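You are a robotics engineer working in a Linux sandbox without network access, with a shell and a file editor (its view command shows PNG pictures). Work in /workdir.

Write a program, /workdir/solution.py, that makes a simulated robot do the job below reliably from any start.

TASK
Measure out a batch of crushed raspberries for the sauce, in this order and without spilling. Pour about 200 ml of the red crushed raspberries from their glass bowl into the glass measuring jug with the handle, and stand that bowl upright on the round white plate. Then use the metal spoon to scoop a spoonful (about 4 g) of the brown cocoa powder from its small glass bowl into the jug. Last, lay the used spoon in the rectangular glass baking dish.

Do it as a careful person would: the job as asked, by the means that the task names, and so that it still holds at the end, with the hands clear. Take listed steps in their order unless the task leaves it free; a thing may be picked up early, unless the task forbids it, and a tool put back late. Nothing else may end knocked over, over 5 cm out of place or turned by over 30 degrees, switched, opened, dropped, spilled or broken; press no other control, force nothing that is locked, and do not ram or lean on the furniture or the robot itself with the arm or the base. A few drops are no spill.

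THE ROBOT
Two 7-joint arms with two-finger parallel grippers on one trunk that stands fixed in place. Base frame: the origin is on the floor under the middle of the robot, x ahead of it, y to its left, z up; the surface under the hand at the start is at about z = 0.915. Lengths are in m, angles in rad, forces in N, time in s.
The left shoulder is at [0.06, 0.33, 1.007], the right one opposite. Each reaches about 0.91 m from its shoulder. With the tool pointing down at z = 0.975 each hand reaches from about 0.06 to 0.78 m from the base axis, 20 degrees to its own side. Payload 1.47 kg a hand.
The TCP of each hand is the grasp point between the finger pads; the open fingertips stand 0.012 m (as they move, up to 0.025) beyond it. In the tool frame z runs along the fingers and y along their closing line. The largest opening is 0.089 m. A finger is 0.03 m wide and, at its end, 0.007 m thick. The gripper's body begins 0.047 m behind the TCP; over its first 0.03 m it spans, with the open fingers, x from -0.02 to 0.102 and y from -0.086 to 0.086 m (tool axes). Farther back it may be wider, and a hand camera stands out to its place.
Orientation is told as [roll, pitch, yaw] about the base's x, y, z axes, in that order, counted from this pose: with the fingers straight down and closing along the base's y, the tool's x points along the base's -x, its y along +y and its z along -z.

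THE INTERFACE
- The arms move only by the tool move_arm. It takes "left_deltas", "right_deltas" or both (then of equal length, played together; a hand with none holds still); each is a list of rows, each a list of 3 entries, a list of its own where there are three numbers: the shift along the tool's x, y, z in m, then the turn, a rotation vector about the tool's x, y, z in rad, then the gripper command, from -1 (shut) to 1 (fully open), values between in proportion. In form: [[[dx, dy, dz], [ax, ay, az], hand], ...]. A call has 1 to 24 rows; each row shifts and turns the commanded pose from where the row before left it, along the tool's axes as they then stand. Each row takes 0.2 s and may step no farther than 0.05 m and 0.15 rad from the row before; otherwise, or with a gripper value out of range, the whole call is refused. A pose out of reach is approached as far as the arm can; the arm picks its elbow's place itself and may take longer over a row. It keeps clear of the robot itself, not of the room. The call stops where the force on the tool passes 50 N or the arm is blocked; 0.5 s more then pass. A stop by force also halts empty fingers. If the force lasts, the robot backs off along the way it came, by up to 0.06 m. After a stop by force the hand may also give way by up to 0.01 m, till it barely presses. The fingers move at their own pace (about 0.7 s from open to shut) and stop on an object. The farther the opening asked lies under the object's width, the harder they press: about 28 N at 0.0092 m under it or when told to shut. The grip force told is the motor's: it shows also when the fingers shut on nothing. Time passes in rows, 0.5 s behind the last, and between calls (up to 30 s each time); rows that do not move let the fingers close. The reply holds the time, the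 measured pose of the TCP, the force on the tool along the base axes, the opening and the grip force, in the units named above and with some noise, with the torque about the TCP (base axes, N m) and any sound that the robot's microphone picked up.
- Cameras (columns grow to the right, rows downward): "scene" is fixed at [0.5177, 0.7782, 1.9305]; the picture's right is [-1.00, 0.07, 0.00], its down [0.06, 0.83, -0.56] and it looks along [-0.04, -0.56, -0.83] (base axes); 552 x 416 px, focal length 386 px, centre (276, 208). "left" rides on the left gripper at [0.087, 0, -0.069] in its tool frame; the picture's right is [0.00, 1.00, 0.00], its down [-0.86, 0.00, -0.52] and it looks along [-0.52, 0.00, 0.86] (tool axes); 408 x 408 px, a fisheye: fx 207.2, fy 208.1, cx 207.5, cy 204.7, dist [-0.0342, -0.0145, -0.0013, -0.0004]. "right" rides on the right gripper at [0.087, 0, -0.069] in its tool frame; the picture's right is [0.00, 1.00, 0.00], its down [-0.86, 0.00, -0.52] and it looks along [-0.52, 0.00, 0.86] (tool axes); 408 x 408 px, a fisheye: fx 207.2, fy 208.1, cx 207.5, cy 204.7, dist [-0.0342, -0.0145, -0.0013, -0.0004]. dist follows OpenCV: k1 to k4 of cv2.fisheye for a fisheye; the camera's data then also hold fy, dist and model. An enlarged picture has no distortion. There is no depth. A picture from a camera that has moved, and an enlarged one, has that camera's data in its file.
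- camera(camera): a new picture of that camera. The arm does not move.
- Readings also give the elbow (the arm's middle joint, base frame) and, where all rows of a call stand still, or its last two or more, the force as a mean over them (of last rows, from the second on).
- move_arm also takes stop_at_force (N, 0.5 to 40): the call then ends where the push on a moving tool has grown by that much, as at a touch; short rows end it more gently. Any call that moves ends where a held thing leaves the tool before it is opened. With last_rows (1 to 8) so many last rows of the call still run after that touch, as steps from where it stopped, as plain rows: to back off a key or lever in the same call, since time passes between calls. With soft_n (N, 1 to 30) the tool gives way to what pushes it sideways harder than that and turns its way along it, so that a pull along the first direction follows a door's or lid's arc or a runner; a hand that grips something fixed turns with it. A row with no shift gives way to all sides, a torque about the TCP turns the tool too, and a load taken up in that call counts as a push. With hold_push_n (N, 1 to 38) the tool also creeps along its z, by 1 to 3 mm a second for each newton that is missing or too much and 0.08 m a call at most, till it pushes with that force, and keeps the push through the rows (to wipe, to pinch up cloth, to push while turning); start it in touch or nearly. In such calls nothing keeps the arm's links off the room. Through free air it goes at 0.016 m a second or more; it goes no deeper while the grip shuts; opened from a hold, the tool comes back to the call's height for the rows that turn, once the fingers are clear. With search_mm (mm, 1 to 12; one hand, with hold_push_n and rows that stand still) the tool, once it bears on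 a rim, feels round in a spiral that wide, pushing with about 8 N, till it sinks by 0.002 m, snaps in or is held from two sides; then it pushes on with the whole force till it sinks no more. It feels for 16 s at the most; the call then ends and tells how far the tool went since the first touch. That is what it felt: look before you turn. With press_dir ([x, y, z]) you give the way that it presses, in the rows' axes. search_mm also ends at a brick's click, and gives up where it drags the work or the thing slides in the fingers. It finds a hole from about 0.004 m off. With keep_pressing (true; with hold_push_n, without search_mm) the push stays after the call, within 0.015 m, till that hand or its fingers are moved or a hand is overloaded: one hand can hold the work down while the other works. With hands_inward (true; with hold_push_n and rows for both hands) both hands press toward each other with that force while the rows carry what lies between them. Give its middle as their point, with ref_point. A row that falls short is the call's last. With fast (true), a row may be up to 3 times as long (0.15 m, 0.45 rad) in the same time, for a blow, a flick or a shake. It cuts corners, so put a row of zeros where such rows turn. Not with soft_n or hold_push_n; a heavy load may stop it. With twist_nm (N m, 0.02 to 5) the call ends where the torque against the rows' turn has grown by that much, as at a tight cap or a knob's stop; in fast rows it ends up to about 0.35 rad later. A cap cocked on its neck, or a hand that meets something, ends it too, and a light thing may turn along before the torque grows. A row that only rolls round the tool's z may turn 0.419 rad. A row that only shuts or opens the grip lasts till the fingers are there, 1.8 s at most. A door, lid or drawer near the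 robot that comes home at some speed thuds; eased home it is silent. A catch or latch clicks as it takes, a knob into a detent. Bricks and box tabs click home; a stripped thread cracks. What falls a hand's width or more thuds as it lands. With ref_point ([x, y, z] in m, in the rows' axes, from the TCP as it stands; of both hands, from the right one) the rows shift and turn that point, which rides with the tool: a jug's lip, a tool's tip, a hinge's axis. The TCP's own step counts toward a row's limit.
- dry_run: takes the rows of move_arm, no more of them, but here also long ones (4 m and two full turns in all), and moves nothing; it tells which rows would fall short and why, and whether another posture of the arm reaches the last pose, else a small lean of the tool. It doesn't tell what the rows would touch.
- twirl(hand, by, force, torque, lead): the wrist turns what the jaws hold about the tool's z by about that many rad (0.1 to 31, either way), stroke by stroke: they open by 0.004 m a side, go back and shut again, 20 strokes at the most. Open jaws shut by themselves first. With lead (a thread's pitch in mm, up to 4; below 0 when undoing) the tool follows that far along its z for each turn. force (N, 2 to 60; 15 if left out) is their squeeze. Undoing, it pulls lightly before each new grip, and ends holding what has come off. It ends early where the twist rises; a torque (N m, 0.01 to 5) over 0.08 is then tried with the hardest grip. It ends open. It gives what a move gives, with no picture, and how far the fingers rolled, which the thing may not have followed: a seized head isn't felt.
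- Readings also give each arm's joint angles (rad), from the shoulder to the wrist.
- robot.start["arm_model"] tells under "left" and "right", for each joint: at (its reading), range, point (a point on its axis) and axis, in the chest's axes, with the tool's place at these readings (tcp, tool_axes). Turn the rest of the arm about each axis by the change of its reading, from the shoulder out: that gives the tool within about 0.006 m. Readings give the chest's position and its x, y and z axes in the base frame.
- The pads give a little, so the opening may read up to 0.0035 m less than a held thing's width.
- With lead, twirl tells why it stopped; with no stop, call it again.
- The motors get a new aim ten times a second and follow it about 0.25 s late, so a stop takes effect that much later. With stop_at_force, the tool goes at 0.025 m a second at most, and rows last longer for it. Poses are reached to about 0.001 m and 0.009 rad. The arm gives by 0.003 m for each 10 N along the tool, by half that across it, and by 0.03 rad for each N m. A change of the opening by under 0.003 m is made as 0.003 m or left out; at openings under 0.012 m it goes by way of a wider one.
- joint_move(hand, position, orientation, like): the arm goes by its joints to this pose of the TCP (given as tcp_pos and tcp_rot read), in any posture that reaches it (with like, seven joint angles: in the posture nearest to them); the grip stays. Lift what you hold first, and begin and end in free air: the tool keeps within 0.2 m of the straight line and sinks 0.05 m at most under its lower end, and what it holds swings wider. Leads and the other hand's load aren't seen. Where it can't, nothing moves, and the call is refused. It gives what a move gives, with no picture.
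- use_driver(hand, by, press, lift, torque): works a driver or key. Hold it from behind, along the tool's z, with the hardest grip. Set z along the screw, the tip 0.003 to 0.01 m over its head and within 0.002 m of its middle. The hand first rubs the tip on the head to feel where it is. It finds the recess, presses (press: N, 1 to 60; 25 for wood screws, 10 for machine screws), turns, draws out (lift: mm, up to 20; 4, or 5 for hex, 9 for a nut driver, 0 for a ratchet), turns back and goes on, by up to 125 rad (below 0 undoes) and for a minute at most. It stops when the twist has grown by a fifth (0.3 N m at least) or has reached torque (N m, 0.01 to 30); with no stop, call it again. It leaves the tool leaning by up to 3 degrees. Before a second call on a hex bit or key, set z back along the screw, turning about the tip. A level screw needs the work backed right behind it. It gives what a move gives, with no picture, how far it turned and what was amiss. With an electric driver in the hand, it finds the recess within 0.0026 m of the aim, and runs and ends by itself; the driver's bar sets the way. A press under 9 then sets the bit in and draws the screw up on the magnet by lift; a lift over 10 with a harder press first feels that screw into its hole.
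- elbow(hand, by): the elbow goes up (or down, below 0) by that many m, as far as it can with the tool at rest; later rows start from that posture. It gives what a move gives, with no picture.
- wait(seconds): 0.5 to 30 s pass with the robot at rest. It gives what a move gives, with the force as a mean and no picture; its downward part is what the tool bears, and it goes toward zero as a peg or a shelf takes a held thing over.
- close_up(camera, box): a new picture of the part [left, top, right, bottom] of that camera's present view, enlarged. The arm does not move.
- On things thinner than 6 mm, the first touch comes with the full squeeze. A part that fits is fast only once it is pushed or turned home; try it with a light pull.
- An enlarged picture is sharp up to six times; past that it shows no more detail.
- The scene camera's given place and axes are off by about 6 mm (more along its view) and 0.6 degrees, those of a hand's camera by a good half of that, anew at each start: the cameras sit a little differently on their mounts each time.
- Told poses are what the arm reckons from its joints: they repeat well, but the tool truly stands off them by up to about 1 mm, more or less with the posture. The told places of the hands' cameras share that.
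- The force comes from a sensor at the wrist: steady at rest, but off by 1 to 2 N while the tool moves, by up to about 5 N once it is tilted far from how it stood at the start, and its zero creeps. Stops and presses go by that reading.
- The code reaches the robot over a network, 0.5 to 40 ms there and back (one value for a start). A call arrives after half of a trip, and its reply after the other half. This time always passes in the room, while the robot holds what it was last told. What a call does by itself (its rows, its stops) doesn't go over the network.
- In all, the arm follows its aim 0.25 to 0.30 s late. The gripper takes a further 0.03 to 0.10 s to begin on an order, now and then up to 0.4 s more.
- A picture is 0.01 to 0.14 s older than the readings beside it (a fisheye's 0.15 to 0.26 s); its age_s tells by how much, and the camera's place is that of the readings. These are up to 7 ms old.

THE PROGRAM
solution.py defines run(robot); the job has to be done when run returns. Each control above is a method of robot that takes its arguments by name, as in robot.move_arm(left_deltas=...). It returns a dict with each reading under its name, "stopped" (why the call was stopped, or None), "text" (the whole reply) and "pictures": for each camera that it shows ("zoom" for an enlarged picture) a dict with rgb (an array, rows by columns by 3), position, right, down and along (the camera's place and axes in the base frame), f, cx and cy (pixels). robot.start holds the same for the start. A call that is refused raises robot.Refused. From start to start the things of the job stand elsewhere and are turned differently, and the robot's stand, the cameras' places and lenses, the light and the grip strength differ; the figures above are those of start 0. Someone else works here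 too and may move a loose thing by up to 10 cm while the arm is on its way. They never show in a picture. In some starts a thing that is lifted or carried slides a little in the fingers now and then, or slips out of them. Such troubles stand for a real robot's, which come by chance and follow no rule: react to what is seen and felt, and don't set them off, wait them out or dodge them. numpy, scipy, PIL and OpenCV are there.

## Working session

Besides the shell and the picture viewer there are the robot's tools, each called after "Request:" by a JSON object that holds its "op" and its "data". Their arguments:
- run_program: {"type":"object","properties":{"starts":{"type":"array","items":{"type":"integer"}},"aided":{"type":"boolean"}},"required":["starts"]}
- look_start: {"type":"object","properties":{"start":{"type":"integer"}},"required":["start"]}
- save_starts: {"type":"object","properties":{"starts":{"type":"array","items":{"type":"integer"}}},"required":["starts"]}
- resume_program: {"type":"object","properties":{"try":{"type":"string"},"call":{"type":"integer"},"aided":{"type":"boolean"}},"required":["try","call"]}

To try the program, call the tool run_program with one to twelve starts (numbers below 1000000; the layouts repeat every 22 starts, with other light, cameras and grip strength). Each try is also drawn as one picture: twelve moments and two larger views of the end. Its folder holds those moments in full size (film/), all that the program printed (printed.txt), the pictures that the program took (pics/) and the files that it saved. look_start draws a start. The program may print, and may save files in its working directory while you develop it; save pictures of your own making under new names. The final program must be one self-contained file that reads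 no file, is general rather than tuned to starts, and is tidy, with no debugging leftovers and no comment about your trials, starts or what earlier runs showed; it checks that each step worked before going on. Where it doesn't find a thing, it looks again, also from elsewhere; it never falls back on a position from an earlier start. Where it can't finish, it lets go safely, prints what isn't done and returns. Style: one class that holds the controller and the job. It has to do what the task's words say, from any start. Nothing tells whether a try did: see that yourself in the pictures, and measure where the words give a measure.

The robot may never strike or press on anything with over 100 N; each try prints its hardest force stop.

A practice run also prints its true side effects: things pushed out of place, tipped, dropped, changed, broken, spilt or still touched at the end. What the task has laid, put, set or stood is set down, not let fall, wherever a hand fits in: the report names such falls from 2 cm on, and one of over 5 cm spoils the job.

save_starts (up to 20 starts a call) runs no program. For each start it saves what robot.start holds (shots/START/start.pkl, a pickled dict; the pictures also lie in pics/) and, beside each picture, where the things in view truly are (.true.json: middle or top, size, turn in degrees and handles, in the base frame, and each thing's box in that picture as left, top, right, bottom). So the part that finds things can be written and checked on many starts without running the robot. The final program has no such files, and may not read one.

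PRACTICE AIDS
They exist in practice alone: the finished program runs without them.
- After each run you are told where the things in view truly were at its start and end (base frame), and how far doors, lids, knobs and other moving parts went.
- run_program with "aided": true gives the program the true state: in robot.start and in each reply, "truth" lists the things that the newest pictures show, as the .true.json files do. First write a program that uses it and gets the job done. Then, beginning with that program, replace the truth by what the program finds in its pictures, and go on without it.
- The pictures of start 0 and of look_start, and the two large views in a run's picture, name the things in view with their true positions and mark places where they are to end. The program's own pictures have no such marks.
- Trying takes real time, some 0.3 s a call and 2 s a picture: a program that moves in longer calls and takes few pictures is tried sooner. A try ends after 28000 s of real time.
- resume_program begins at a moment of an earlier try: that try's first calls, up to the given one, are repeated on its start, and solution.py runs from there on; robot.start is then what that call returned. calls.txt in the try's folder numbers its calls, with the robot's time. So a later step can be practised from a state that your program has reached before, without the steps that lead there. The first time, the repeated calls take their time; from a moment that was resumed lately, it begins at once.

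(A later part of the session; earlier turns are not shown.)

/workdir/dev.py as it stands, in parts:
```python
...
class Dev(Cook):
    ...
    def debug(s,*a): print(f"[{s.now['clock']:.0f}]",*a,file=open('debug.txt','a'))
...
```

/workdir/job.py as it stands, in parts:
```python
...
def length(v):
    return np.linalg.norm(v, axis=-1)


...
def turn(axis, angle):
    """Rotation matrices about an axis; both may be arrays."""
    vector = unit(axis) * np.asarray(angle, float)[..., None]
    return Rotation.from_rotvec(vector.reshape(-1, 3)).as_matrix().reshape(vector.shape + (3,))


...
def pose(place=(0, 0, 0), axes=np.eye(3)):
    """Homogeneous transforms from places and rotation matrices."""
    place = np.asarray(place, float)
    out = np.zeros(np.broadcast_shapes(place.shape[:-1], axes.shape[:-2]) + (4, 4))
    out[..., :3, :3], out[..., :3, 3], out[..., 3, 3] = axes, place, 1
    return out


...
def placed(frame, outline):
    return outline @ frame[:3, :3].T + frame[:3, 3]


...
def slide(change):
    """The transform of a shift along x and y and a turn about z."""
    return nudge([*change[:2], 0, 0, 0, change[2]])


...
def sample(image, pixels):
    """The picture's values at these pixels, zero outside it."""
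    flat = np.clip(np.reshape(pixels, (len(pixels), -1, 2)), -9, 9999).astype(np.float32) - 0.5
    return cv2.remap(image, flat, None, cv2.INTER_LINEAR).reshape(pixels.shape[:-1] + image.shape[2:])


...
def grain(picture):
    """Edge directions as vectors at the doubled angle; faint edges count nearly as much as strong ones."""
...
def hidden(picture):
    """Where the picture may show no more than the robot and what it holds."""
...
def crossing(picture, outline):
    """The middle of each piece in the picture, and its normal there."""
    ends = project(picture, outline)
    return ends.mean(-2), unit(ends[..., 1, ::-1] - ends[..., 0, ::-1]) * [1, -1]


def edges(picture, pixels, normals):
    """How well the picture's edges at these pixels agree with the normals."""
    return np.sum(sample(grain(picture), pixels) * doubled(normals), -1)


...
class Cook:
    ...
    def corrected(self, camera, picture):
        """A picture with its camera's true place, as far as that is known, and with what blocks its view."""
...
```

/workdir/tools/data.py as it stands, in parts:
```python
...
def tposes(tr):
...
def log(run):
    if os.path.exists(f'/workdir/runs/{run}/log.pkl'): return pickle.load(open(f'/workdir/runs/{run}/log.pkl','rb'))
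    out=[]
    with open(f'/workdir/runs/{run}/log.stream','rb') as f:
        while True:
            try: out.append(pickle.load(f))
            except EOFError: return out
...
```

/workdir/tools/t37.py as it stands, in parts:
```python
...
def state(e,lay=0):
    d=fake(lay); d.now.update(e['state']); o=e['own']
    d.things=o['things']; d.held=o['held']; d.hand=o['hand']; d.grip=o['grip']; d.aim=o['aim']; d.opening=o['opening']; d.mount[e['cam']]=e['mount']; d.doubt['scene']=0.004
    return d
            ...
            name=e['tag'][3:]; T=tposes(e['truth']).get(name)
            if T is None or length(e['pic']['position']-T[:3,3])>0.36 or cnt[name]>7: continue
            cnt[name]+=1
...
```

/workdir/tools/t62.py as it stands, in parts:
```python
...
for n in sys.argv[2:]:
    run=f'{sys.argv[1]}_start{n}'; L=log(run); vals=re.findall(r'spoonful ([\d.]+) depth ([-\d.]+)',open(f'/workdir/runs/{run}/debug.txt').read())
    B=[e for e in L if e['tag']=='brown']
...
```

View /workdir/view/a.png

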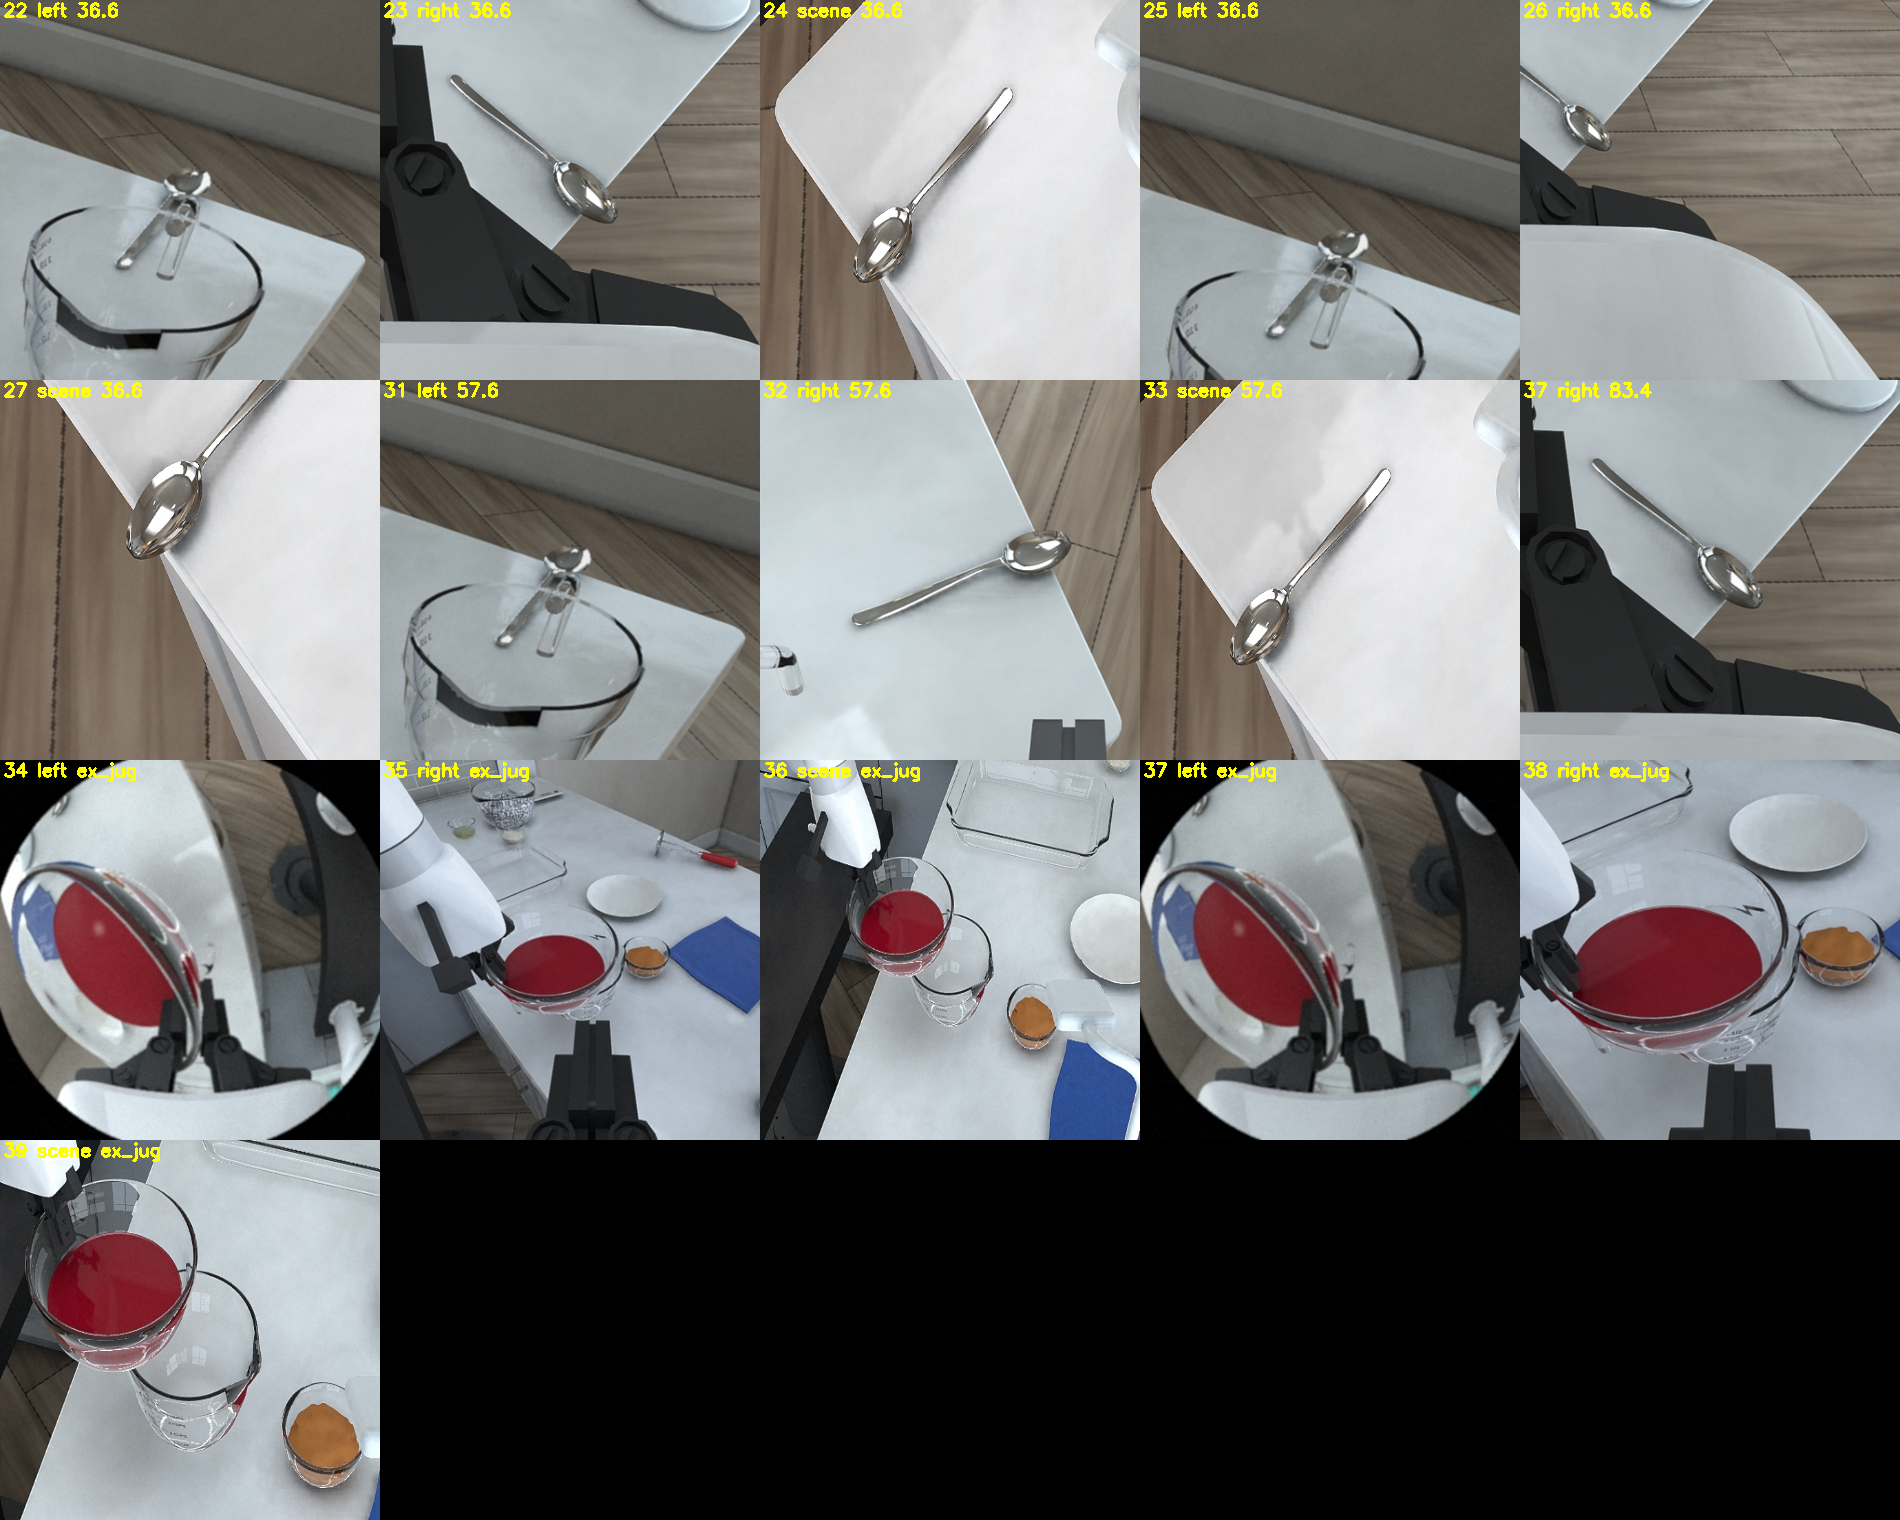

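```bash
cd /workdir/tools; cat > t64.py <<'E'
# collect examine groups
from t37 import *
import re
G=[]
for run in sorted(glob.glob('/workdir/runs/03[47]_*'))+sorted(glob.glob('/workdir/runs/031_*')):
    L=log(run.split('/')[-1]); groups=[]; prev=None
    ex=re.findall(r'\[(\d+)\]   examine (\w+) ([\d.]+) ([\d.]+) \w+:\[(.*?)\](?:y(-?\d+))?',open(run+'/debug.txt').read())
    i=0; seen=set()
    for t,name,half,score,err,yaw in ex:
        # pictures of this examine: next entries with that tag near that clock
        while i<len(L) and not (L[i]['tag']=='ex_'+name and abs(L[i]['state']['clock']-int(t))<1.5): i+=1
        pics=[]; order=-1
        while i<len(L) and L[i]['tag']=='ex_'+name and CAMERAS.index(L[i]['cam'])>order and abs(L[i]['state']['clock']-int(t))<1.5:
            order=CAMERAS.index(L[i]['cam']); pics.append(L[i]); i+=1
        if not pics or name=='lamp': continue
        T=tposes(pics[-1]['truth']).get(name)
        if T is None: continue
        err=np.array(eval(err))/1000; P=pose(T[:3,3]+err,T[:3,:3]@turn(UP,np.radians(int(yaw or 0))))
        key=(name,tuple((err*50).round()),len(pics),round(float(score)*3))
        if key in seen: continue
        seen.add(key); ps=[]
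        for e in pics:
            d=state(e); p=d.corrected(e['cam'],e['pic'])
            if e['kind']=='zoom':
                sc=length(P[:3,3]-p['position'])/p['f']/0.0009
                if sc<1: p['rgb']=cv2.resize(p['rgb'],None,fx=sc,fy=sc,interpolation=cv2.INTER_AREA); p.update({k:p[k]*sc for k in('f','fy','cx','cy') if k in p})
            if pics[-1]['mount'] is not None and e['cam']=='scene' and np.allclose(e['mount'],np.eye(4)): p['doubt']=0.011
            ps.append(p)
        G.append(dict(run=run[-3:],t=int(t),name=name,half=float(half),score=float(score),err=length(err)*1000,yaw=int(yaw or 0),P=P,T=T,pics=ps,held=pics[0]['own']['held'],things=pics[0]['own']['things']))
pickle.dump(G,open('/workdir/view/ex.pkl','wb')); print(len(G))
E
cat > t65.py <<'E'
from t37 import *
G=pickle.load(open('/workdir/view/ex.pkl','rb'))
def evidence(p,name,P):
    outline=OUTLINES[name]; s=max(0.002,p['doubt']*length(p['position']-P[:3,3])*0.8)
    c,_=fit([dict(p,doubt=0) if 0 else p],lambda c:placed(P@slide(c),outline),[s,s,0.04*(name not in PLAIN)],blur=0.001)
    grain(p); c2,_=fit([dict(p,doubt=0)],lambda k:placed(P@slide(c+k),outline),[0.002,0.002,0.02*(name not in PLAIN)],blur=0.001); c=c+c2
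    px,n=crossing(p,placed(P@slide(c),outline))
    part=PARTS.get(name,np.zeros_like)(outline[:,0,0]).astype(int)
    shown=np.bincount(part,sample(np.float32(~hidden(p)),px[None])[0])
    sc=np.bincount(part,edges(p,px,n))/(shown+1); vis=shown/np.bincount(part)
    return sc,vis
for g in G:
    g['ev']=[evidence(p,g['name'],g['P']) for p in g['pics']]
pickle.dump([{k:v for k,v in g.items() if k!='pics'} for g in G],open('/workdir/view/ev.pkl','wb'))
E
python t64.py; OMP_NUM_THREADS=1 python t65.py; cat > t66.py <<'E'
from t37 import *
G=pickle.load(open('/workdir/view/ev.pkl','rb'))
for name in ('spoon','jug','dish','plate','bowl','cocoa'):
    for good in (True,False):
        S=[g for g in G if g['name']==name and (g['err']<(30 if name=='dish' else 15) and (name!='spoon' or abs(g['yaw'])<15))==good]
        if not S: continue
        per=[sorted([float(sc.min()) if vis.min()>0.35 else 0 for sc,vis in g['ev']]+[0],reverse=True) for g in S]
        b1=np.array([p[0] for p in per]); b2=np.array([p[1] for p in per]); s=np.array([g['score'] for g in S])
        q=[0,.05,.2,.5] if good else [.5,.8,.95,1]
        print(name,good,len(S),'search',np.quantile(s,q).round(2),'best',np.quantile(b1,q).round(2),'second',np.quantile(b2,q).round(2))
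        if good: print('    low search:',[(g['run'],g['score'],np.round(p[:2],2).tolist()) for g,p in zip(S,per) if g['score']<0.9][:14])
        else: print('    high:',[(g['run'],g['score'],int(g['err']),np.round(p[:2],2).tolist()) for g,p in zip(S,per) if p[0]>0.5][:10])
E
python t66.py
```

```text
382
spoon True 92 search [0.36 0.47 0.81 1.13] best [0.33 0.44 0.58 0.78] second [0.   0.   0.29 0.53]
    low search: [('313', 0.36, [0.81, 0.23]), ('316', 0.47, [0.75, 0.13]), ('316', 0.59, [0.4, 0.15]), ('336', 0.56, [0.76, 0.38]), ('341', 0.71, [0.7, 0.7]), ('346', 0.39, [0.77, 0.57]), ('346', 0.73, [0.36, 0.29]), ('346', 0.45, [0.52, 0.25]), ('346', 0.84, [0.37, 0.36]), ('347', 0.52, [0.51, 0.31]), ('220', 0.38, [0.96, 0.0]), ('221', 0.86, [0.76, 0.55]), ('221', 0.6, [0.52, 0.18]), ('222', 0.81, [0.82, 0.8])]
spoon False 33 search [0.18 0.31 0.76 1.21] best [0.11 0.35 0.67 0.77] second [0.   0.12 0.45 0.49]
    high: [('312', 0.23, 393, [0.52, 0.28]), ('347', 1.21, 17, [0.77, 0.47]), ('221', 0.74, 16, [0.66, 0.43]), ('230', 0.8, 26, [0.7, 0.49]), ('230', 0.31, 578, [0.52, 0.0])]
jug True 58 search [0.53 0.84 1.23 2.16] best [0.62 0.78 0.84 0.91] second [0.   0.24 0.71 0.81]
    low search: [('337', 0.64, [0.78, 0.0]), ('339', 0.72, [0.62, 0.41]), ('339', 0.53, [0.65, 0.29]), ('342', 0.86, [0.92, 0.83])]
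jug False 15 search [0.36 0.47 0.81 0.96] best [0.3  0.59 0.75 0.92] second [0.   0.14 0.29 0.52]
    high: [('339', 0.36, 234, [0.58, 0.0]), ('339', 0.75, 247, [0.62, 0.0]), ('339', 0.4, 530, [0.68, 0.05]), ('230', 0.96, 17, [0.92, 0.52])]
dish True 57 search [0.48 0.65 0.81 1.31] best [0.   0.48 0.66 0.75] second [0.   0.31 0.44 0.57]
    low search: [('312', 0.8, [0.7, 0.55]), ('316', 0.65, [0.72, 0.37]), ('331', 0.73, [0.77, 0.49]), ('336', 0.79, [0.72, 0.38]), ('337', 0.48, [0.61, 0.41]), ('343', 0.83, [0.73, 0.54]), ('344', 0.72, [0.46, 0.42]), ('347', 0.68, [0.72, 0.23]), ('222', 0.52, [0.55, 0.36]), ('222', 0.65, [0, 0]), ('222', 0.77, [0.48, 0.25]), ('223', 0.87, [0.62, 0.55]), ('225', 0.64, [0.48, 0.32]), ('228', 0.67, [0.66, 0.51])]
dish False 23 search [0.54 0.7  0.79 0.87] best [0.37 0.41 0.61 0.65] second [0.2  0.24 0.31 0.33]
    high: [('312', 0.79, 30, [0.65, 0.0]), ('222', 0.33, 741, [0.63, 0.0])]
plate True 36 search [1.1  1.27 2.09 2.98] best [1.07 1.16 1.25 1.3 ] second [0.62 1.02 1.09 1.19]
    low search: []
bowl True 30 search [1.13 1.53 2.84 3.2 ] best [0.85 0.91 0.94 1.1 ] second [0.8  0.81 0.87 0.94]
    low search: []
cocoa True 37 search [1.53 1.93 2.53 3.03] best [0.81 0.93 0.96 1.01] second [0.67 0.72 0.81 0.91]
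    low search: []
cocoa False 1 search [1.38 1.38 1.38 1.38] best [0.98 0.98 0.98 0.98] second [0.22 0.22 0.22 0.22]
    high: [('230', 1.38, 24, [0.98, 0.22])]
```

```bash
cd /workdir; ls; wc -l src/*.py job.py; cat solution.py; cat src/a1_head.py
```

```text
__pycache__
build.sh
dev.py
job.py
kin.py
lib.py
old
pics
runs
shots
solution.py
src
start0
tools
view
   163 src/a1_head.py
   283 src/a2_shapes.py
   293 src/b_motion.py
   261 src/c1_look.py
   177 src/c2_plan.py
   326 src/d_job.py
  1503 job.py
  3006 total
import sys; sys.path.insert(0,'/workdir')
from dev import *
def run(robot): go(robot,lambda d:d.work())
"""Pour 200 ml of raspberries into the jug, add a spoonful of cocoa, and put bowl and spoon away."""
from collections import namedtuple

import cv2
import numpy as np
from scipy import fft, ndimage
from scipy.spatial.transform import Rotation

HANDS = ("left", "right")
CAMERAS = HANDS + ("scene",)
AHEAD, ACROSS, UP = np.eye(3)
COMPASS = np.radians(np.arange(0, 360, 15))
TOOL_DOWN = np.diag([-1.0, 1.0, -1.0])
COUNTER = 0.915
SIDE_ROOM = 0.92
BATCH, SPOONFUL = 200.0, 4.0

# Postures from which a hand's camera looks across the counter, down on its own side, and farther out.
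LOOKOUTS = np.array([[-1.31, -0.39, 0, 1.9, 1.25, 2.19, -1.7], [0.37, -1.11, 0.07, 2.17, -0.65, 1.47, 0.62],
                     [-0.23, -1.11, 0.07, 2.17, -0.65, 1.47, 0.62]])

# Sizes of the round things: radius and height of the rim.
ROUND = {"bowl": (0.0875, 0.079), "jug": (0.076, 0.115), "cocoa": (0.048, 0.051), "plate": (0.099, 0.020)}
DISH_HALF, DISH_FLOOR, DISH_HEIGHT = np.array([0.195, 0.12]), np.array([0.145, 0.095]), 0.052

# Balls (x, y, z, radius in the thing's own frame) that cover the lamp, the bowl and the spoon.
BALLS = {"lamp": np.array([[0, 0, -0.04, 0.09], [-0.04, 0.02, 0.43, 0.05], [-0.085, 0.08, 0.425, 0.07]]
                          + [[0, 0, z, 0.03] for z in np.arange(0.06, 0.45, 0.045)]),
         "bowl": np.array([[0.06 * np.cos(a), 0.06 * np.sin(a), 0.052, 0.028] for a in COMPASS[::3]]
                          + [[0.035 * np.cos(a), 0.035 * np.sin(a), 0.025, 0.026] for a in COMPASS[::6]]),
         "spoon": np.array([[0.085, 0, 0.002, 0.011], [0.06, 0.009, 0, 0.011], [0.06, -0.009, 0, 0.011],
                            [-0.05, 0, -0.004, 0.006], [-0.09, 0, -0.006, 0.006]])}
SPOON_TIP, SPOON_HEAD, HANDLE = np.array([[0.095, 0, 0.003], [0.063, 0, 0.003], [0.989, 0, 0.148]])
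# How high the origin of a thing lies over what it rests on, and how high the floors of plate and dish lie.
RESTING = {"spoon": 0.009}
FLOORS = {"plate": 0.006, "dish": 0.007}
# Half the length and width of the patch of counter that a thing leaves bare.
FOOTPRINTS = {"bowl": (0.105, 0.105), "spoon": (0.12, 0.04)}
# For each thing that is picked up: the fingers' opening before the grip, the least and the most that they read
# with a sound grip, and how far back along their approach they hover and take the last look.
PINCH = {"bowl": (0.03, 0.003, 0.011, 0.075, 0.048), "spoon": (0.025, 0.005, 0.014, 0.07, 0.025)}

# The hand's camera in the tool frame: place, and the picture's right, down and view axes as columns.
LENS = np.array([0.0875, 0.0, -0.0694])
LENS_AXES = np.array([[0.0, -0.8566, -0.516], [1.0, 0.0, 0.0], [0.0, -0.516, 0.8566]])

# Balls (x, y, z, radius in the tool frame) that cover the gripper's body, its camera and the wrist.
HAND_BALLS = np.array([[0, y, -0.067, 0.022] for y in (-0.05, -0.025, 0, 0.025, 0.05)]
                      + [[0, y, -0.11, 0.038] for y in (-0.025, 0.025)]
                      + [[-0.035, 0, -0.115, 0.026], [0.087, 0, -0.076, 0.028], [0.05, 0, -0.11, 0.018],
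                         [0, 0, -0.16, 0.045], [0, 0, -0.21, 0.05], [0, 0, -0.26, 0.058]])

# For the vessels: a level, the radius there, how the radius grows with the level, and the ml up to that level.
GAUGES = {"bowl": (0.0313, 0.0733, 0.55, 354), "jug": (0.0325, 0.057, 0.36, 203)}
# The ml of thick puree that stay in the bowl at these tilts (degrees).
TILTS, KEPT = np.array([[22, 30, 36, 40, 44, 47, 52, 55, 58, 65, 75], [720, 494, 364, 296, 240, 205, 157, 133, 113, 76, 40]])
# A heap of cocoa on the spoon weighs this many g times the square of its area in square cm.
HEAP_WEIGHT = 0.048
# The ways to pour: in which direction, and how far round the rim from the grip.
POURS = np.array([[direction, lip] for lip in np.radians([180, 155, -155, 130, -130]) for direction in COMPASS])

# A choice of ways for a carried thing: its poses (ways x steps), a cost for each way, what the fingers and the
# thing may touch on them, and whether the thing has to stay level on its way there.
Stage = namedtuple("Stage", "ways cost touching level")


def length(v):
    return np.linalg.norm(v, axis=-1)


def unit(v):
    v = np.asarray(v, float)
    return v / np.maximum(length(v), 1e-12)[..., None]


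def heading(angle):
    """Level unit vectors at these angles from the base's x."""
    return np.stack([np.cos(angle), np.sin(angle), np.zeros_like(angle, float)], -1)


def bearing(v):
    return np.arctan2(v[..., 1], v[..., 0])


def wrap(angle):
    return (angle + np.pi) % (2 * np.pi) - np.pi


def turn(axis, angle):
    """Rotation matrices about an axis; both may be arrays."""
    vector = unit(axis) * np.asarray(angle, float)[..., None]
    return Rotation.from_rotvec(vector.reshape(-1, 3)).as_matrix().reshape(vector.shape + (3,))


def turn_vector(matrix):
    return Rotation.from_matrix(matrix.reshape(-1, 3, 3)).as_rotvec().reshape(matrix.shape[:-1])


def pose(place=(0, 0, 0), axes=np.eye(3)):
    """Homogeneous transforms from places and rotation matrices."""
    place = np.asarray(place, float)
    out = np.zeros(np.broadcast_shapes(place.shape[:-1], axes.shape[:-2]) + (4, 4))
    out[..., :3, :3], out[..., :3, 3], out[..., 3, 3] = axes, place, 1
    return out


def spun(axis, angle):
    return pose(axes=turn(axis, angle))


def moved(frame, points):
    """Points given in a frame, expressed in that frame's parent."""
    return np.asarray(points) @ np.swapaxes(frame[..., :3, :3], -1, -2) + (
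        frame[..., None, :3, 3] if np.ndim(points) > 1 else frame[..., :3, 3])


def between(a, b, share):
    """The pose that lies this share of the way from a to b."""
    vector = turn_vector(b[..., :3, :3] @ np.swapaxes(a[..., :3, :3], -1, -2))
    return pose(a[..., :3, 3] + share * (b[..., :3, 3] - a[..., :3, 3]),
                turn(vector, share * length(vector)) @ a[..., :3, :3])


def tool_axes(along, closing):
    along = unit(along)
    closing = unit(closing - along * np.sum(closing * along, -1)[..., None])
    return np.stack([np.cross(closing, along), closing, along], -1)


def project(picture, points):
    """Pixels at which points of the base frame appear."""
    offset = np.asarray(points, float) - picture["position"]
    x, y, z = offset @ picture["right"], offset @ picture["down"], offset @ picture["along"]
    if picture.get("model") == "fisheye":
        radius = np.hypot(x, y) + 1e-12
        angle = np.minimum(np.arctan2(radius, z), 1.4)
        scale = angle * np.polyval([*picture["dist"][::-1], 1], angle ** 2) / radius
    else:
        scale = 1 / np.maximum(z, 1e-4)
    return np.stack([picture["cx"] + picture["f"] * x * scale,
                     picture["cy"] + picture.get("fy", picture["f"]) * y * scale], -1)


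def rays(picture, pixels):
    pixels = np.asarray(pixels, float)
    x = (pixels[..., 0] - picture["cx"]) / picture["f"]
    y = (pixels[..., 1] - picture["cy"]) / picture.get("fy", picture["f"])
    z = np.ones_like(x)
    if picture.get("model") == "fisheye":
        bent = np.clip(np.hypot(x, y), 1e-9, 1.2)
        angle = bent
        for _ in range(10):
            angle = bent / np.polyval([*picture["dist"][::-1], 1], angle ** 2)
        z = np.hypot(x, y) / np.tan(angle)
    return unit(x[..., None] * picture["right"] + y[..., None] * picture["down"] + z[..., None] * picture["along"])


def on_level(picture, pixels, height):
    """Where the rays of these pixels meet a level plane."""
    ray = rays(picture, pixels)
    return picture["position"] + ray * ((height - picture["position"][2]) / np.minimum(ray[..., 2], -1e-3))[..., None]
```

```bash
cd /workdir; cat src/a2_shapes.py
```

```text
def strokes(*lines, step=0.005):
    """Short straight pieces (pieces x 2 x 3) along lines that are given by their corners."""
    pieces = []
    for corners in map(np.array, lines):
        run = np.r_[0, np.cumsum(length(np.diff(corners, axis=0)))]
        marks = np.linspace(0, run[-1], 1 + max(1, round(run[-1] / step)))
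        points = np.stack([np.interp(marks, run, column) for column in corners.T], 1)
        pieces.append(np.stack([points[:-1], points[1:]], 1))
    return np.concatenate(pieces)


def ring(radius, height, first=0, last=360):
    return radius * heading(np.radians(np.linspace(first, last, 91))) + height * UP


def mirrored(*lines):
    return [np.array(line) * [1, side, 1] for line in lines for side in (1, -1)]


# The edges by which each thing is known, in its own frame.
DISH_EDGE = np.array([[0, 0.117, 0.05], [0.138, 0.117, 0.05], [0.155, 0.110, 0.05], [0.166, 0.096, 0.05],
                      [0.172, 0.080, 0.05], [0.189, 0.063, 0.05], [0.192, 0.052, 0.05], [0.192, 0, 0.05]])
SPOON_EDGE = np.array([[-94, 0, -7], [-92, 4.5, -7], [-85, 6, -7], [-60, 5.5, -5], [-20, 4, 1], [0, 2.9, 4], [20, 2.5, 7],
                       [33, 3.9, 6], [34.7, 7.4, 5.5], [39, 12.6, 4], [48, 18, 3], [60, 20.2, 3.4], [72, 18, 3.4],
                       [83, 13.6, 3.7], [90, 9.3, 3.7], [95.5, 0, 4.3]]) / 1000
OUTLINES = {
    "bowl": strokes(ring(0.0875, 0.078)),
    "cocoa": strokes(ring(0.0483, 0.05), step=0.004),
    "plate": strokes(ring(0.0995, 0.019)),
    "jug": strokes(ring(0.0765, 0.113, 45, 315), *mirrored(
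        [[0.054, 0.054, 0.113], [0.069, 0.035, 0.113], [0.086, 0.012, 0.113], [0.0885, 0, 0.113]],
        [[-0.08, 0.006, 0.103], [-0.114, 0.006, 0.103], [-0.124, 0.006, 0.09], [-0.12, 0.006, 0.045]])),
    "dish": strokes(*mirrored(DISH_EDGE, DISH_EDGE * [-1, 1, 1], [[0.168, 0, 0.05], [0.168, 0.07, 0.05]],
                              [[-0.168, 0, 0.05], [-0.168, 0.07, 0.05]]), step=0.008),
    "spoon": strokes(*mirrored(SPOON_EDGE), step=0.004),
    "lamp": strokes(ring(0.07, 0.012), [[0, 0, 0.03], [0, 0, 0.39], [-0.015, 0.009, 0.425], [-0.07, 0.04, 0.447]],
                    [[-0.049, 0.06, 0.449], [-0.102, 0.043, 0.45], [-0.12, 0.10, 0.402], [-0.068, 0.116, 0.40],
                     [-0.049, 0.06, 0.449]], step=0.008)}
# Lines in or round each thing, with weights for a ground map's layers: the last two are roughness and colour.
GROUND = {"plate": [(strokes(ring(0.03, 0), ring(0.07, 0)), [0, 0, -1, -1])],
          "lamp": [(strokes(ring(0.045, 0)), [0, 0, -0.5, -1])],
          "dish": [(strokes(*mirrored([[-0.12, 0.02, 0], [0.12, 0.02, 0]], [[-0.12, 0.07, 0], [0.12, 0.07, 0]])), [0, 0, -1, -1]),
                   (OUTLINES["dish"], [0, 0, 0, -0.5])],
          "spoon": [(strokes(*mirrored([[-0.125, 0, 0], [-0.108, 0, 0], [-0.1, 0.022, 0], [0.015, 0.022, 0],
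                                        [0.05, 0.036, 0], [0.09, 0.032, 0], [0.11, 0, 0], [0.125, 0, 0]])), [0, 0, -2, -2]),
                    (strokes(*mirrored([[0.04, 0.006, 0], [0.06, 0.014, 0], [0.085, 0.008, 0]], [[0.045, 0.002, 0], [0.08, 0.004, 0]]),
                             step=0.003), [0, 0, 1.8, -1])]}
# Long things must show both their parts, so that a mere straight edge does not pass for them.
PARTS = {"spoon": lambda x: x > 0.03, "dish": lambda x: np.abs(x) > 0.138}
# The height at which each thing's outline is sought, and at which turns (degrees).
SEARCH = {"bowl": (0.078, [0]), "cocoa": (0.05, [0]), "plate": (0.019, [0]), "jug": (0.113, range(0, 360, 15)),
          "lamp": (0.012, [0]), "dish": (0.05, range(0, 180, 4)), "spoon": (0.002, range(0, 360, 6))}
PLAIN = ("bowl", "cocoa", "plate")
MAP_STEP = 0.003
# The score from which a thing counts as seen.
SURE = 0.9
# Colour, height and radius of what lies in the bowls.
CONTENTS = {"bowl": ("red", 0.028, 0.045), "cocoa": ("brown", 0.026, 0.03)}
# The edges of the fully open fingers as their own camera sees them, in the tool frame.
FINGER_EDGES = strokes(*mirrored([[-0.015, 0.0445, -0.026], [-0.015, 0.0445, 0.0105], [0.015, 0.0445, 0.0105],
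                                  [0.015, 0.0515, 0.0105], [0.015, 0.0535, -0.006]]), step=0.002)


def placed(frame, outline):
    return outline @ frame[:3, :3].T + frame[:3, 3]


def apart(name, one, other):
    """How far the outline of a thing lies, on average, from itself at another pose."""
    return length(placed(one, OUTLINES[name]) - placed(other, OUTLINES[name])).mean()


def nudge(change):
    """The small transform of a shift and a rotation vector."""
    return pose(change[:3], Rotation.from_rotvec(change[3:]).as_matrix())


def slide(change):
    """The transform of a shift along x and y and a turn about z."""
    return nudge([*change[:2], 0, 0, 0, change[2]])


def camera_pose(picture):
    return pose(picture["position"], np.transpose([picture["right"], picture["down"], picture["along"]]))


def sample(image, pixels):
    """The picture's values at these pixels, zero outside it."""
    flat = np.clip(np.reshape(pixels, (len(pixels), -1, 2)), -9, 9999).astype(np.float32) - 0.5
    return cv2.remap(image, flat, None, cv2.INTER_LINEAR).reshape(pixels.shape[:-1] + image.shape[2:])


def smooth(image, pixels):
    return cv2.GaussianBlur(image, (0, 0), pixels)


def grain(picture):
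    """Edge directions as vectors at the doubled angle; faint edges count nearly as much as strong ones."""
    if "grain" not in picture:
        light = smooth(np.log(picture["rgb"].astype(np.float32) + 30), 0.7)
        x, y = (cv2.Sobel(light, cv2.CV_32F, *order, scale=1 / 8) for order in ((1, 0), (0, 1)))
        power = (x * x + y * y).mean(2)
        floor = 4 * np.quantile(smooth(power, 1)[picture["rgb"].max(2) > 25], 0.3) + 1e-6
        vectors = smooth(np.dstack([(x * x - y * y).mean(2), (2 * x * y).mean(2)]), 0.9)
        picture["grain"] = vectors / (smooth(power, 2.5) + 0.5 * smooth(power, 0.9) + floor)[..., None] * 1.5
        picture["grain"][hidden(picture)] = 0
    return picture["grain"]


def hidden(picture):
    """Where the picture may show no more than the robot and what it holds."""
    if "hidden" not in picture:
        rows, columns = picture["rgb"].shape[:2]
        x, y = np.meshgrid(*[np.linspace(0, size, size // 3) for size in (columns, rows)])
        ray = rays(picture, np.dstack([x, y]))
        balls = np.concatenate([picture.get(key, np.zeros((0, 4))) for key in ("arms", "load")])
        offset = balls[:, :3] - picture["position"]
        mask = (ray @ offset.T > np.sqrt(np.maximum(length(offset) ** 2 - balls[:, 3] ** 2, 0))).any(2)
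        if picture.get("opening") is not None:
            ray = ray @ camera_pose(picture)[:3, :3] @ LENS_AXES.T
            side, ahead = np.moveaxis(LENS[1:] + ray[..., 1:] * ((LENS[0] - 0.015) / np.maximum(-ray[..., :1], 1e-3)), 2, 0)
            out = np.abs(side) - picture["opening"] / 2
            mask |= (ahead < -0.035) | ((ahead < 0.031) & (out > -0.001 - 0.15 * picture["opening"]) & (out < 0.014 + 0.3 * (0.025 - ahead)))
        picture["hidden"] = cv2.resize(mask.astype(np.float32), (columns, rows)) > 0.5
    return picture["hidden"]


def doubled(normals):
    x, y = np.moveaxis(normals, -1, 0)
    return np.stack([x * x - y * y, 2 * x * y], -1)


def crossing(picture, outline):
    """The middle of each piece in the picture, and its normal there."""
    ends = project(picture, outline)
    return ends.mean(-2), unit(ends[..., 1, ::-1] - ends[..., 0, ::-1]) * [1, -1]


def edges(picture, pixels, normals):
    """How well the picture's edges at these pixels agree with the normals."""
    return np.sum(sample(grain(picture), pixels) * doubled(normals), -1)


def fit(pictures, shape, spread, blur=0.0018, response=edges):
    """The change, within some spreads of zero, at which shape(change) lies best on the pictures' edges.

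    Gives that change and the mean response along the shape for each picture.
    """
    random, spread = np.random.default_rng(0), np.array(spread, float)
    best = np.zeros(len(spread))
    for share in (1, 0.25):
        outlines = np.array([shape((best + 0.01 * step) * spread) for step in np.eye(len(best) + 1)[:, 1:]])
        profiles = []
        for picture in pictures:
            middles, normals = crossing(picture, outlines)
            slopes = 100 * np.sum((middles[1:] - middles[0]) * normals[0], -1)
            scale = picture["f"] / length(outlines[0].mean((0, 1)) - picture["position"])
            least = max(blur * scale, picture.get("doubt", 0) * picture["f"], 0.5)
            reach = min(3 * share * np.quantile(length(slopes.T), 0.8) + 3 * least, 250)
            offsets = np.linspace(-reach, reach, 161)
            table = response(picture, middles[0, :, None] + offsets[:, None] * normals[0, :, None], normals[0, :, None])
            profiles.append((table, slopes * 80 / reach, least * 80 / reach))

        def merits(trials, width):
            out = []
            for table, slopes, least in profiles:
                soft = ndimage.gaussian_filter1d(table, max(least, 0.25 * np.median(length(slopes.T * width))))
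                at = np.clip(80 + trials @ slopes, 0, 159.99)
                rows, low = np.arange(len(table)), at.astype(int)
                out.append((soft[rows, low] * (low + 1 - at) + soft[rows, low + 1] * (at - low)).mean(1))
            return np.array(out)

        step, width = np.zeros(len(best)), share * np.eye(len(best))
        for count in (1500, 500, 400, 300, 300, 300):
            trials = step + random.normal(size=(count, len(best))) @ width.T
            merit = merits(trials, np.sqrt(np.sum(width ** 2, 1)) / 2).sum(0) - 0.004 * np.sum((best + trials) ** 2, 1)
            elite = trials[np.argsort(-merit)[:20]]
            step = elite[:6].mean(0)
            width = np.linalg.cholesky(np.atleast_2d(np.cov(elite.T)) + 0.08 * width @ width.T)
        best = best + step
    return best * spread, merits(step[None], 0)[:, 0]


def tint(picture, colour):
    """Per pixel, from 0 to 1: how surely it shows raspberries ("red") or cocoa ("brown")."""
    if colour not in picture:
        red, green, blue = np.moveaxis(smooth(picture["rgb"].astype(np.float32), 0.6), 2, 0)
        warm = np.clip(((red - np.minimum(green, blue)) / (red + 20) - 0.17) / 0.2, 0, 1)
        yellow = (green - blue) / np.maximum(red - blue, 1)
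        picture["red"] = warm * np.clip((0.2 - yellow) / 0.1, 0, 1)
        picture["brown"] = warm ** 2 * np.clip((0.25 - np.abs(yellow - 0.45)) / 0.08, 0, 1)
    return picture[colour]


def red_edges(picture, pixels, normals):
    """How sharply the raspberries' colour ends at these pixels."""
    return np.abs(sample(tint(picture, "red"), pixels + normals) - sample(tint(picture, "red"), pixels - normals))


def patch(mask, seat):
    """The solid piece of a mask that covers most of the seat, if any covers a fair part of it."""
    labels, _ = ndimage.label(ndimage.binary_opening(mask, iterations=5))
    covered = np.bincount(labels[seat], minlength=2)[1:]
    return (labels == 1 + covered.argmax()) & (covered.max() > 0.03 * seat.sum())


def level_grid(centre, count, step, height):
    x, y = np.meshgrid(*[np.arange(-count, count + 1) * step] * 2)
    return np.dstack([centre[0] + x, centre[1] + y, np.full_like(x, height)])


def clutter(picture):
    """Two values per pixel, from 0 to 1: how rough or dark it is beside the plain counter, and how colourful."""
    if "clutter" not in picture:
        rgb = smooth(picture["rgb"].astype(np.float32), 0.7)
        pale = np.median(rgb[rgb.mean(2) >= np.quantile(rgb.mean(2), 0.75)], 0)
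        shade = np.log((rgb + 10) / (pale + 10))
        light = shade.mean(2)
        rough = np.maximum((-light - 0.5) / 0.3, (np.hypot(*np.gradient(light)) - 0.02) / 0.05)
        colourful = cv2.dilate((np.ptp(shade, axis=2) - 0.25) / 0.2, np.ones((3, 3)))
        picture["clutter"] = np.clip(np.dstack([rough, colourful]), 0, 1) * ~hidden(picture)[..., None]
    return picture["clutter"]


def ground_map(picture, centre, count, height):
    """The picture's edge directions and its clutter, laid onto a level plane."""
    pixels = project(picture, level_grid(centre, count, MAP_STEP, height)).astype(np.float32)
    seen = sample(grain(picture), pixels)
    angle = np.arctan2(seen[..., 1], seen[..., 0]) / 2
    normal = np.dstack([np.cos(angle), np.sin(angle)])
    turned = np.dstack([np.sum(np.gradient(pixels, axis=axis) * normal, 2) for axis in (1, 0)])
    directions = doubled(unit(turned)) * np.minimum(length(seen), 1.2)[..., None]
    return np.dstack([directions, sample(clutter(picture), pixels)]).astype(np.float32)


def stencils(name, yaw, size):
    """What a ground map shows of a thing at its origin, turned by the yaw: one pattern for each of its parts."""
    out = np.zeros((1 + (name in PARTS), size, size, 4), np.float32)
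    outline = OUTLINES[name][np.abs(OUTLINES[name][..., 2] - SEARCH[name][0]).max(1) < 0.011]
    for pieces, weights in [(outline, None)] + GROUND.get(name, []):
        part = PARTS.get(name, np.zeros_like)(pieces[:, 0, 0]).astype(int)
        pieces = placed(spun(UP, yaw), pieces)[..., :2]
        if weights is None:
            weights = np.c_[-doubled(unit(pieces[:, 1] - pieces[:, 0])), np.zeros((len(part), 2))]
        column, row = np.round(pieces.mean(1) / MAP_STEP).astype(int).T
        np.add.at(out, (part, row, column), weights / np.bincount(part)[part, None])
    return out


def search(name, pictures, centre, half, bonus=None, most=1):
    """Scores and poses of a thing that stands at the centre's level and within half of it, best first."""
    height, yaws = SEARCH[name]
    rim, count = int((length(OUTLINES[name][..., :2]).max() + 0.035) / MAP_STEP), int(half / MAP_STEP)
    size = (fft.next_fast_len(2 * (count + rim) + 1, real=True),) * 2
    maps = [fft.rfft2(ground_map(picture, centre, count + rim, centre[2] + height), size, (0, 1)) for picture in pictures]
    places = level_grid(centre, count, MAP_STEP, centre[2])
    best, best_yaw = np.zeros((2,) + places.shape[:2])
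    for yaw in np.radians(yaws):
        total, patterns = 0, fft.rfft2(stencils(name, yaw, size[0]), axes=(1, 2)).conj()
        for picture, seen in zip(pictures, maps):
            parts = fft.irfft2(np.einsum("ijk,pijk->pij", seen, patterns), size)
            parts[1:] -= 0.9 * (name == "spoon")
            parts = np.clip(parts[:, rim:rim + len(best), rim:rim + len(best)], 0, 1.2)
            match = parts.prod(0) ** (1.5 / len(parts))
            slack = 1 + 2 * int(picture["doubt"] * length(picture["position"] - centre) / MAP_STEP + 0.8)
            total = total + smooth(cv2.dilate(match, np.ones((slack, slack))), 0.2 * slack)
        best_yaw[total > best] = yaw
        best = np.maximum(best, total)
    if name in CONTENTS:
        colour, level, radius = CONTENTS[name]
        shown = [sample(tint(picture, colour), project(picture, places + level * UP)) for picture in pictures]
        best *= 0.1 + smooth(np.max(shown, 0), 0.6 * radius / MAP_STEP)
    if bonus:
        best *= bonus(places)
    found = []
    for _ in range(most):
        at = np.unravel_index(best.argmax(), best.shape)
        found.append((best[at], pose(places[at], turn(UP, best_yaw[at]))))
        best[length(places - places[at]) < 0.05] = -1
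    return found
```

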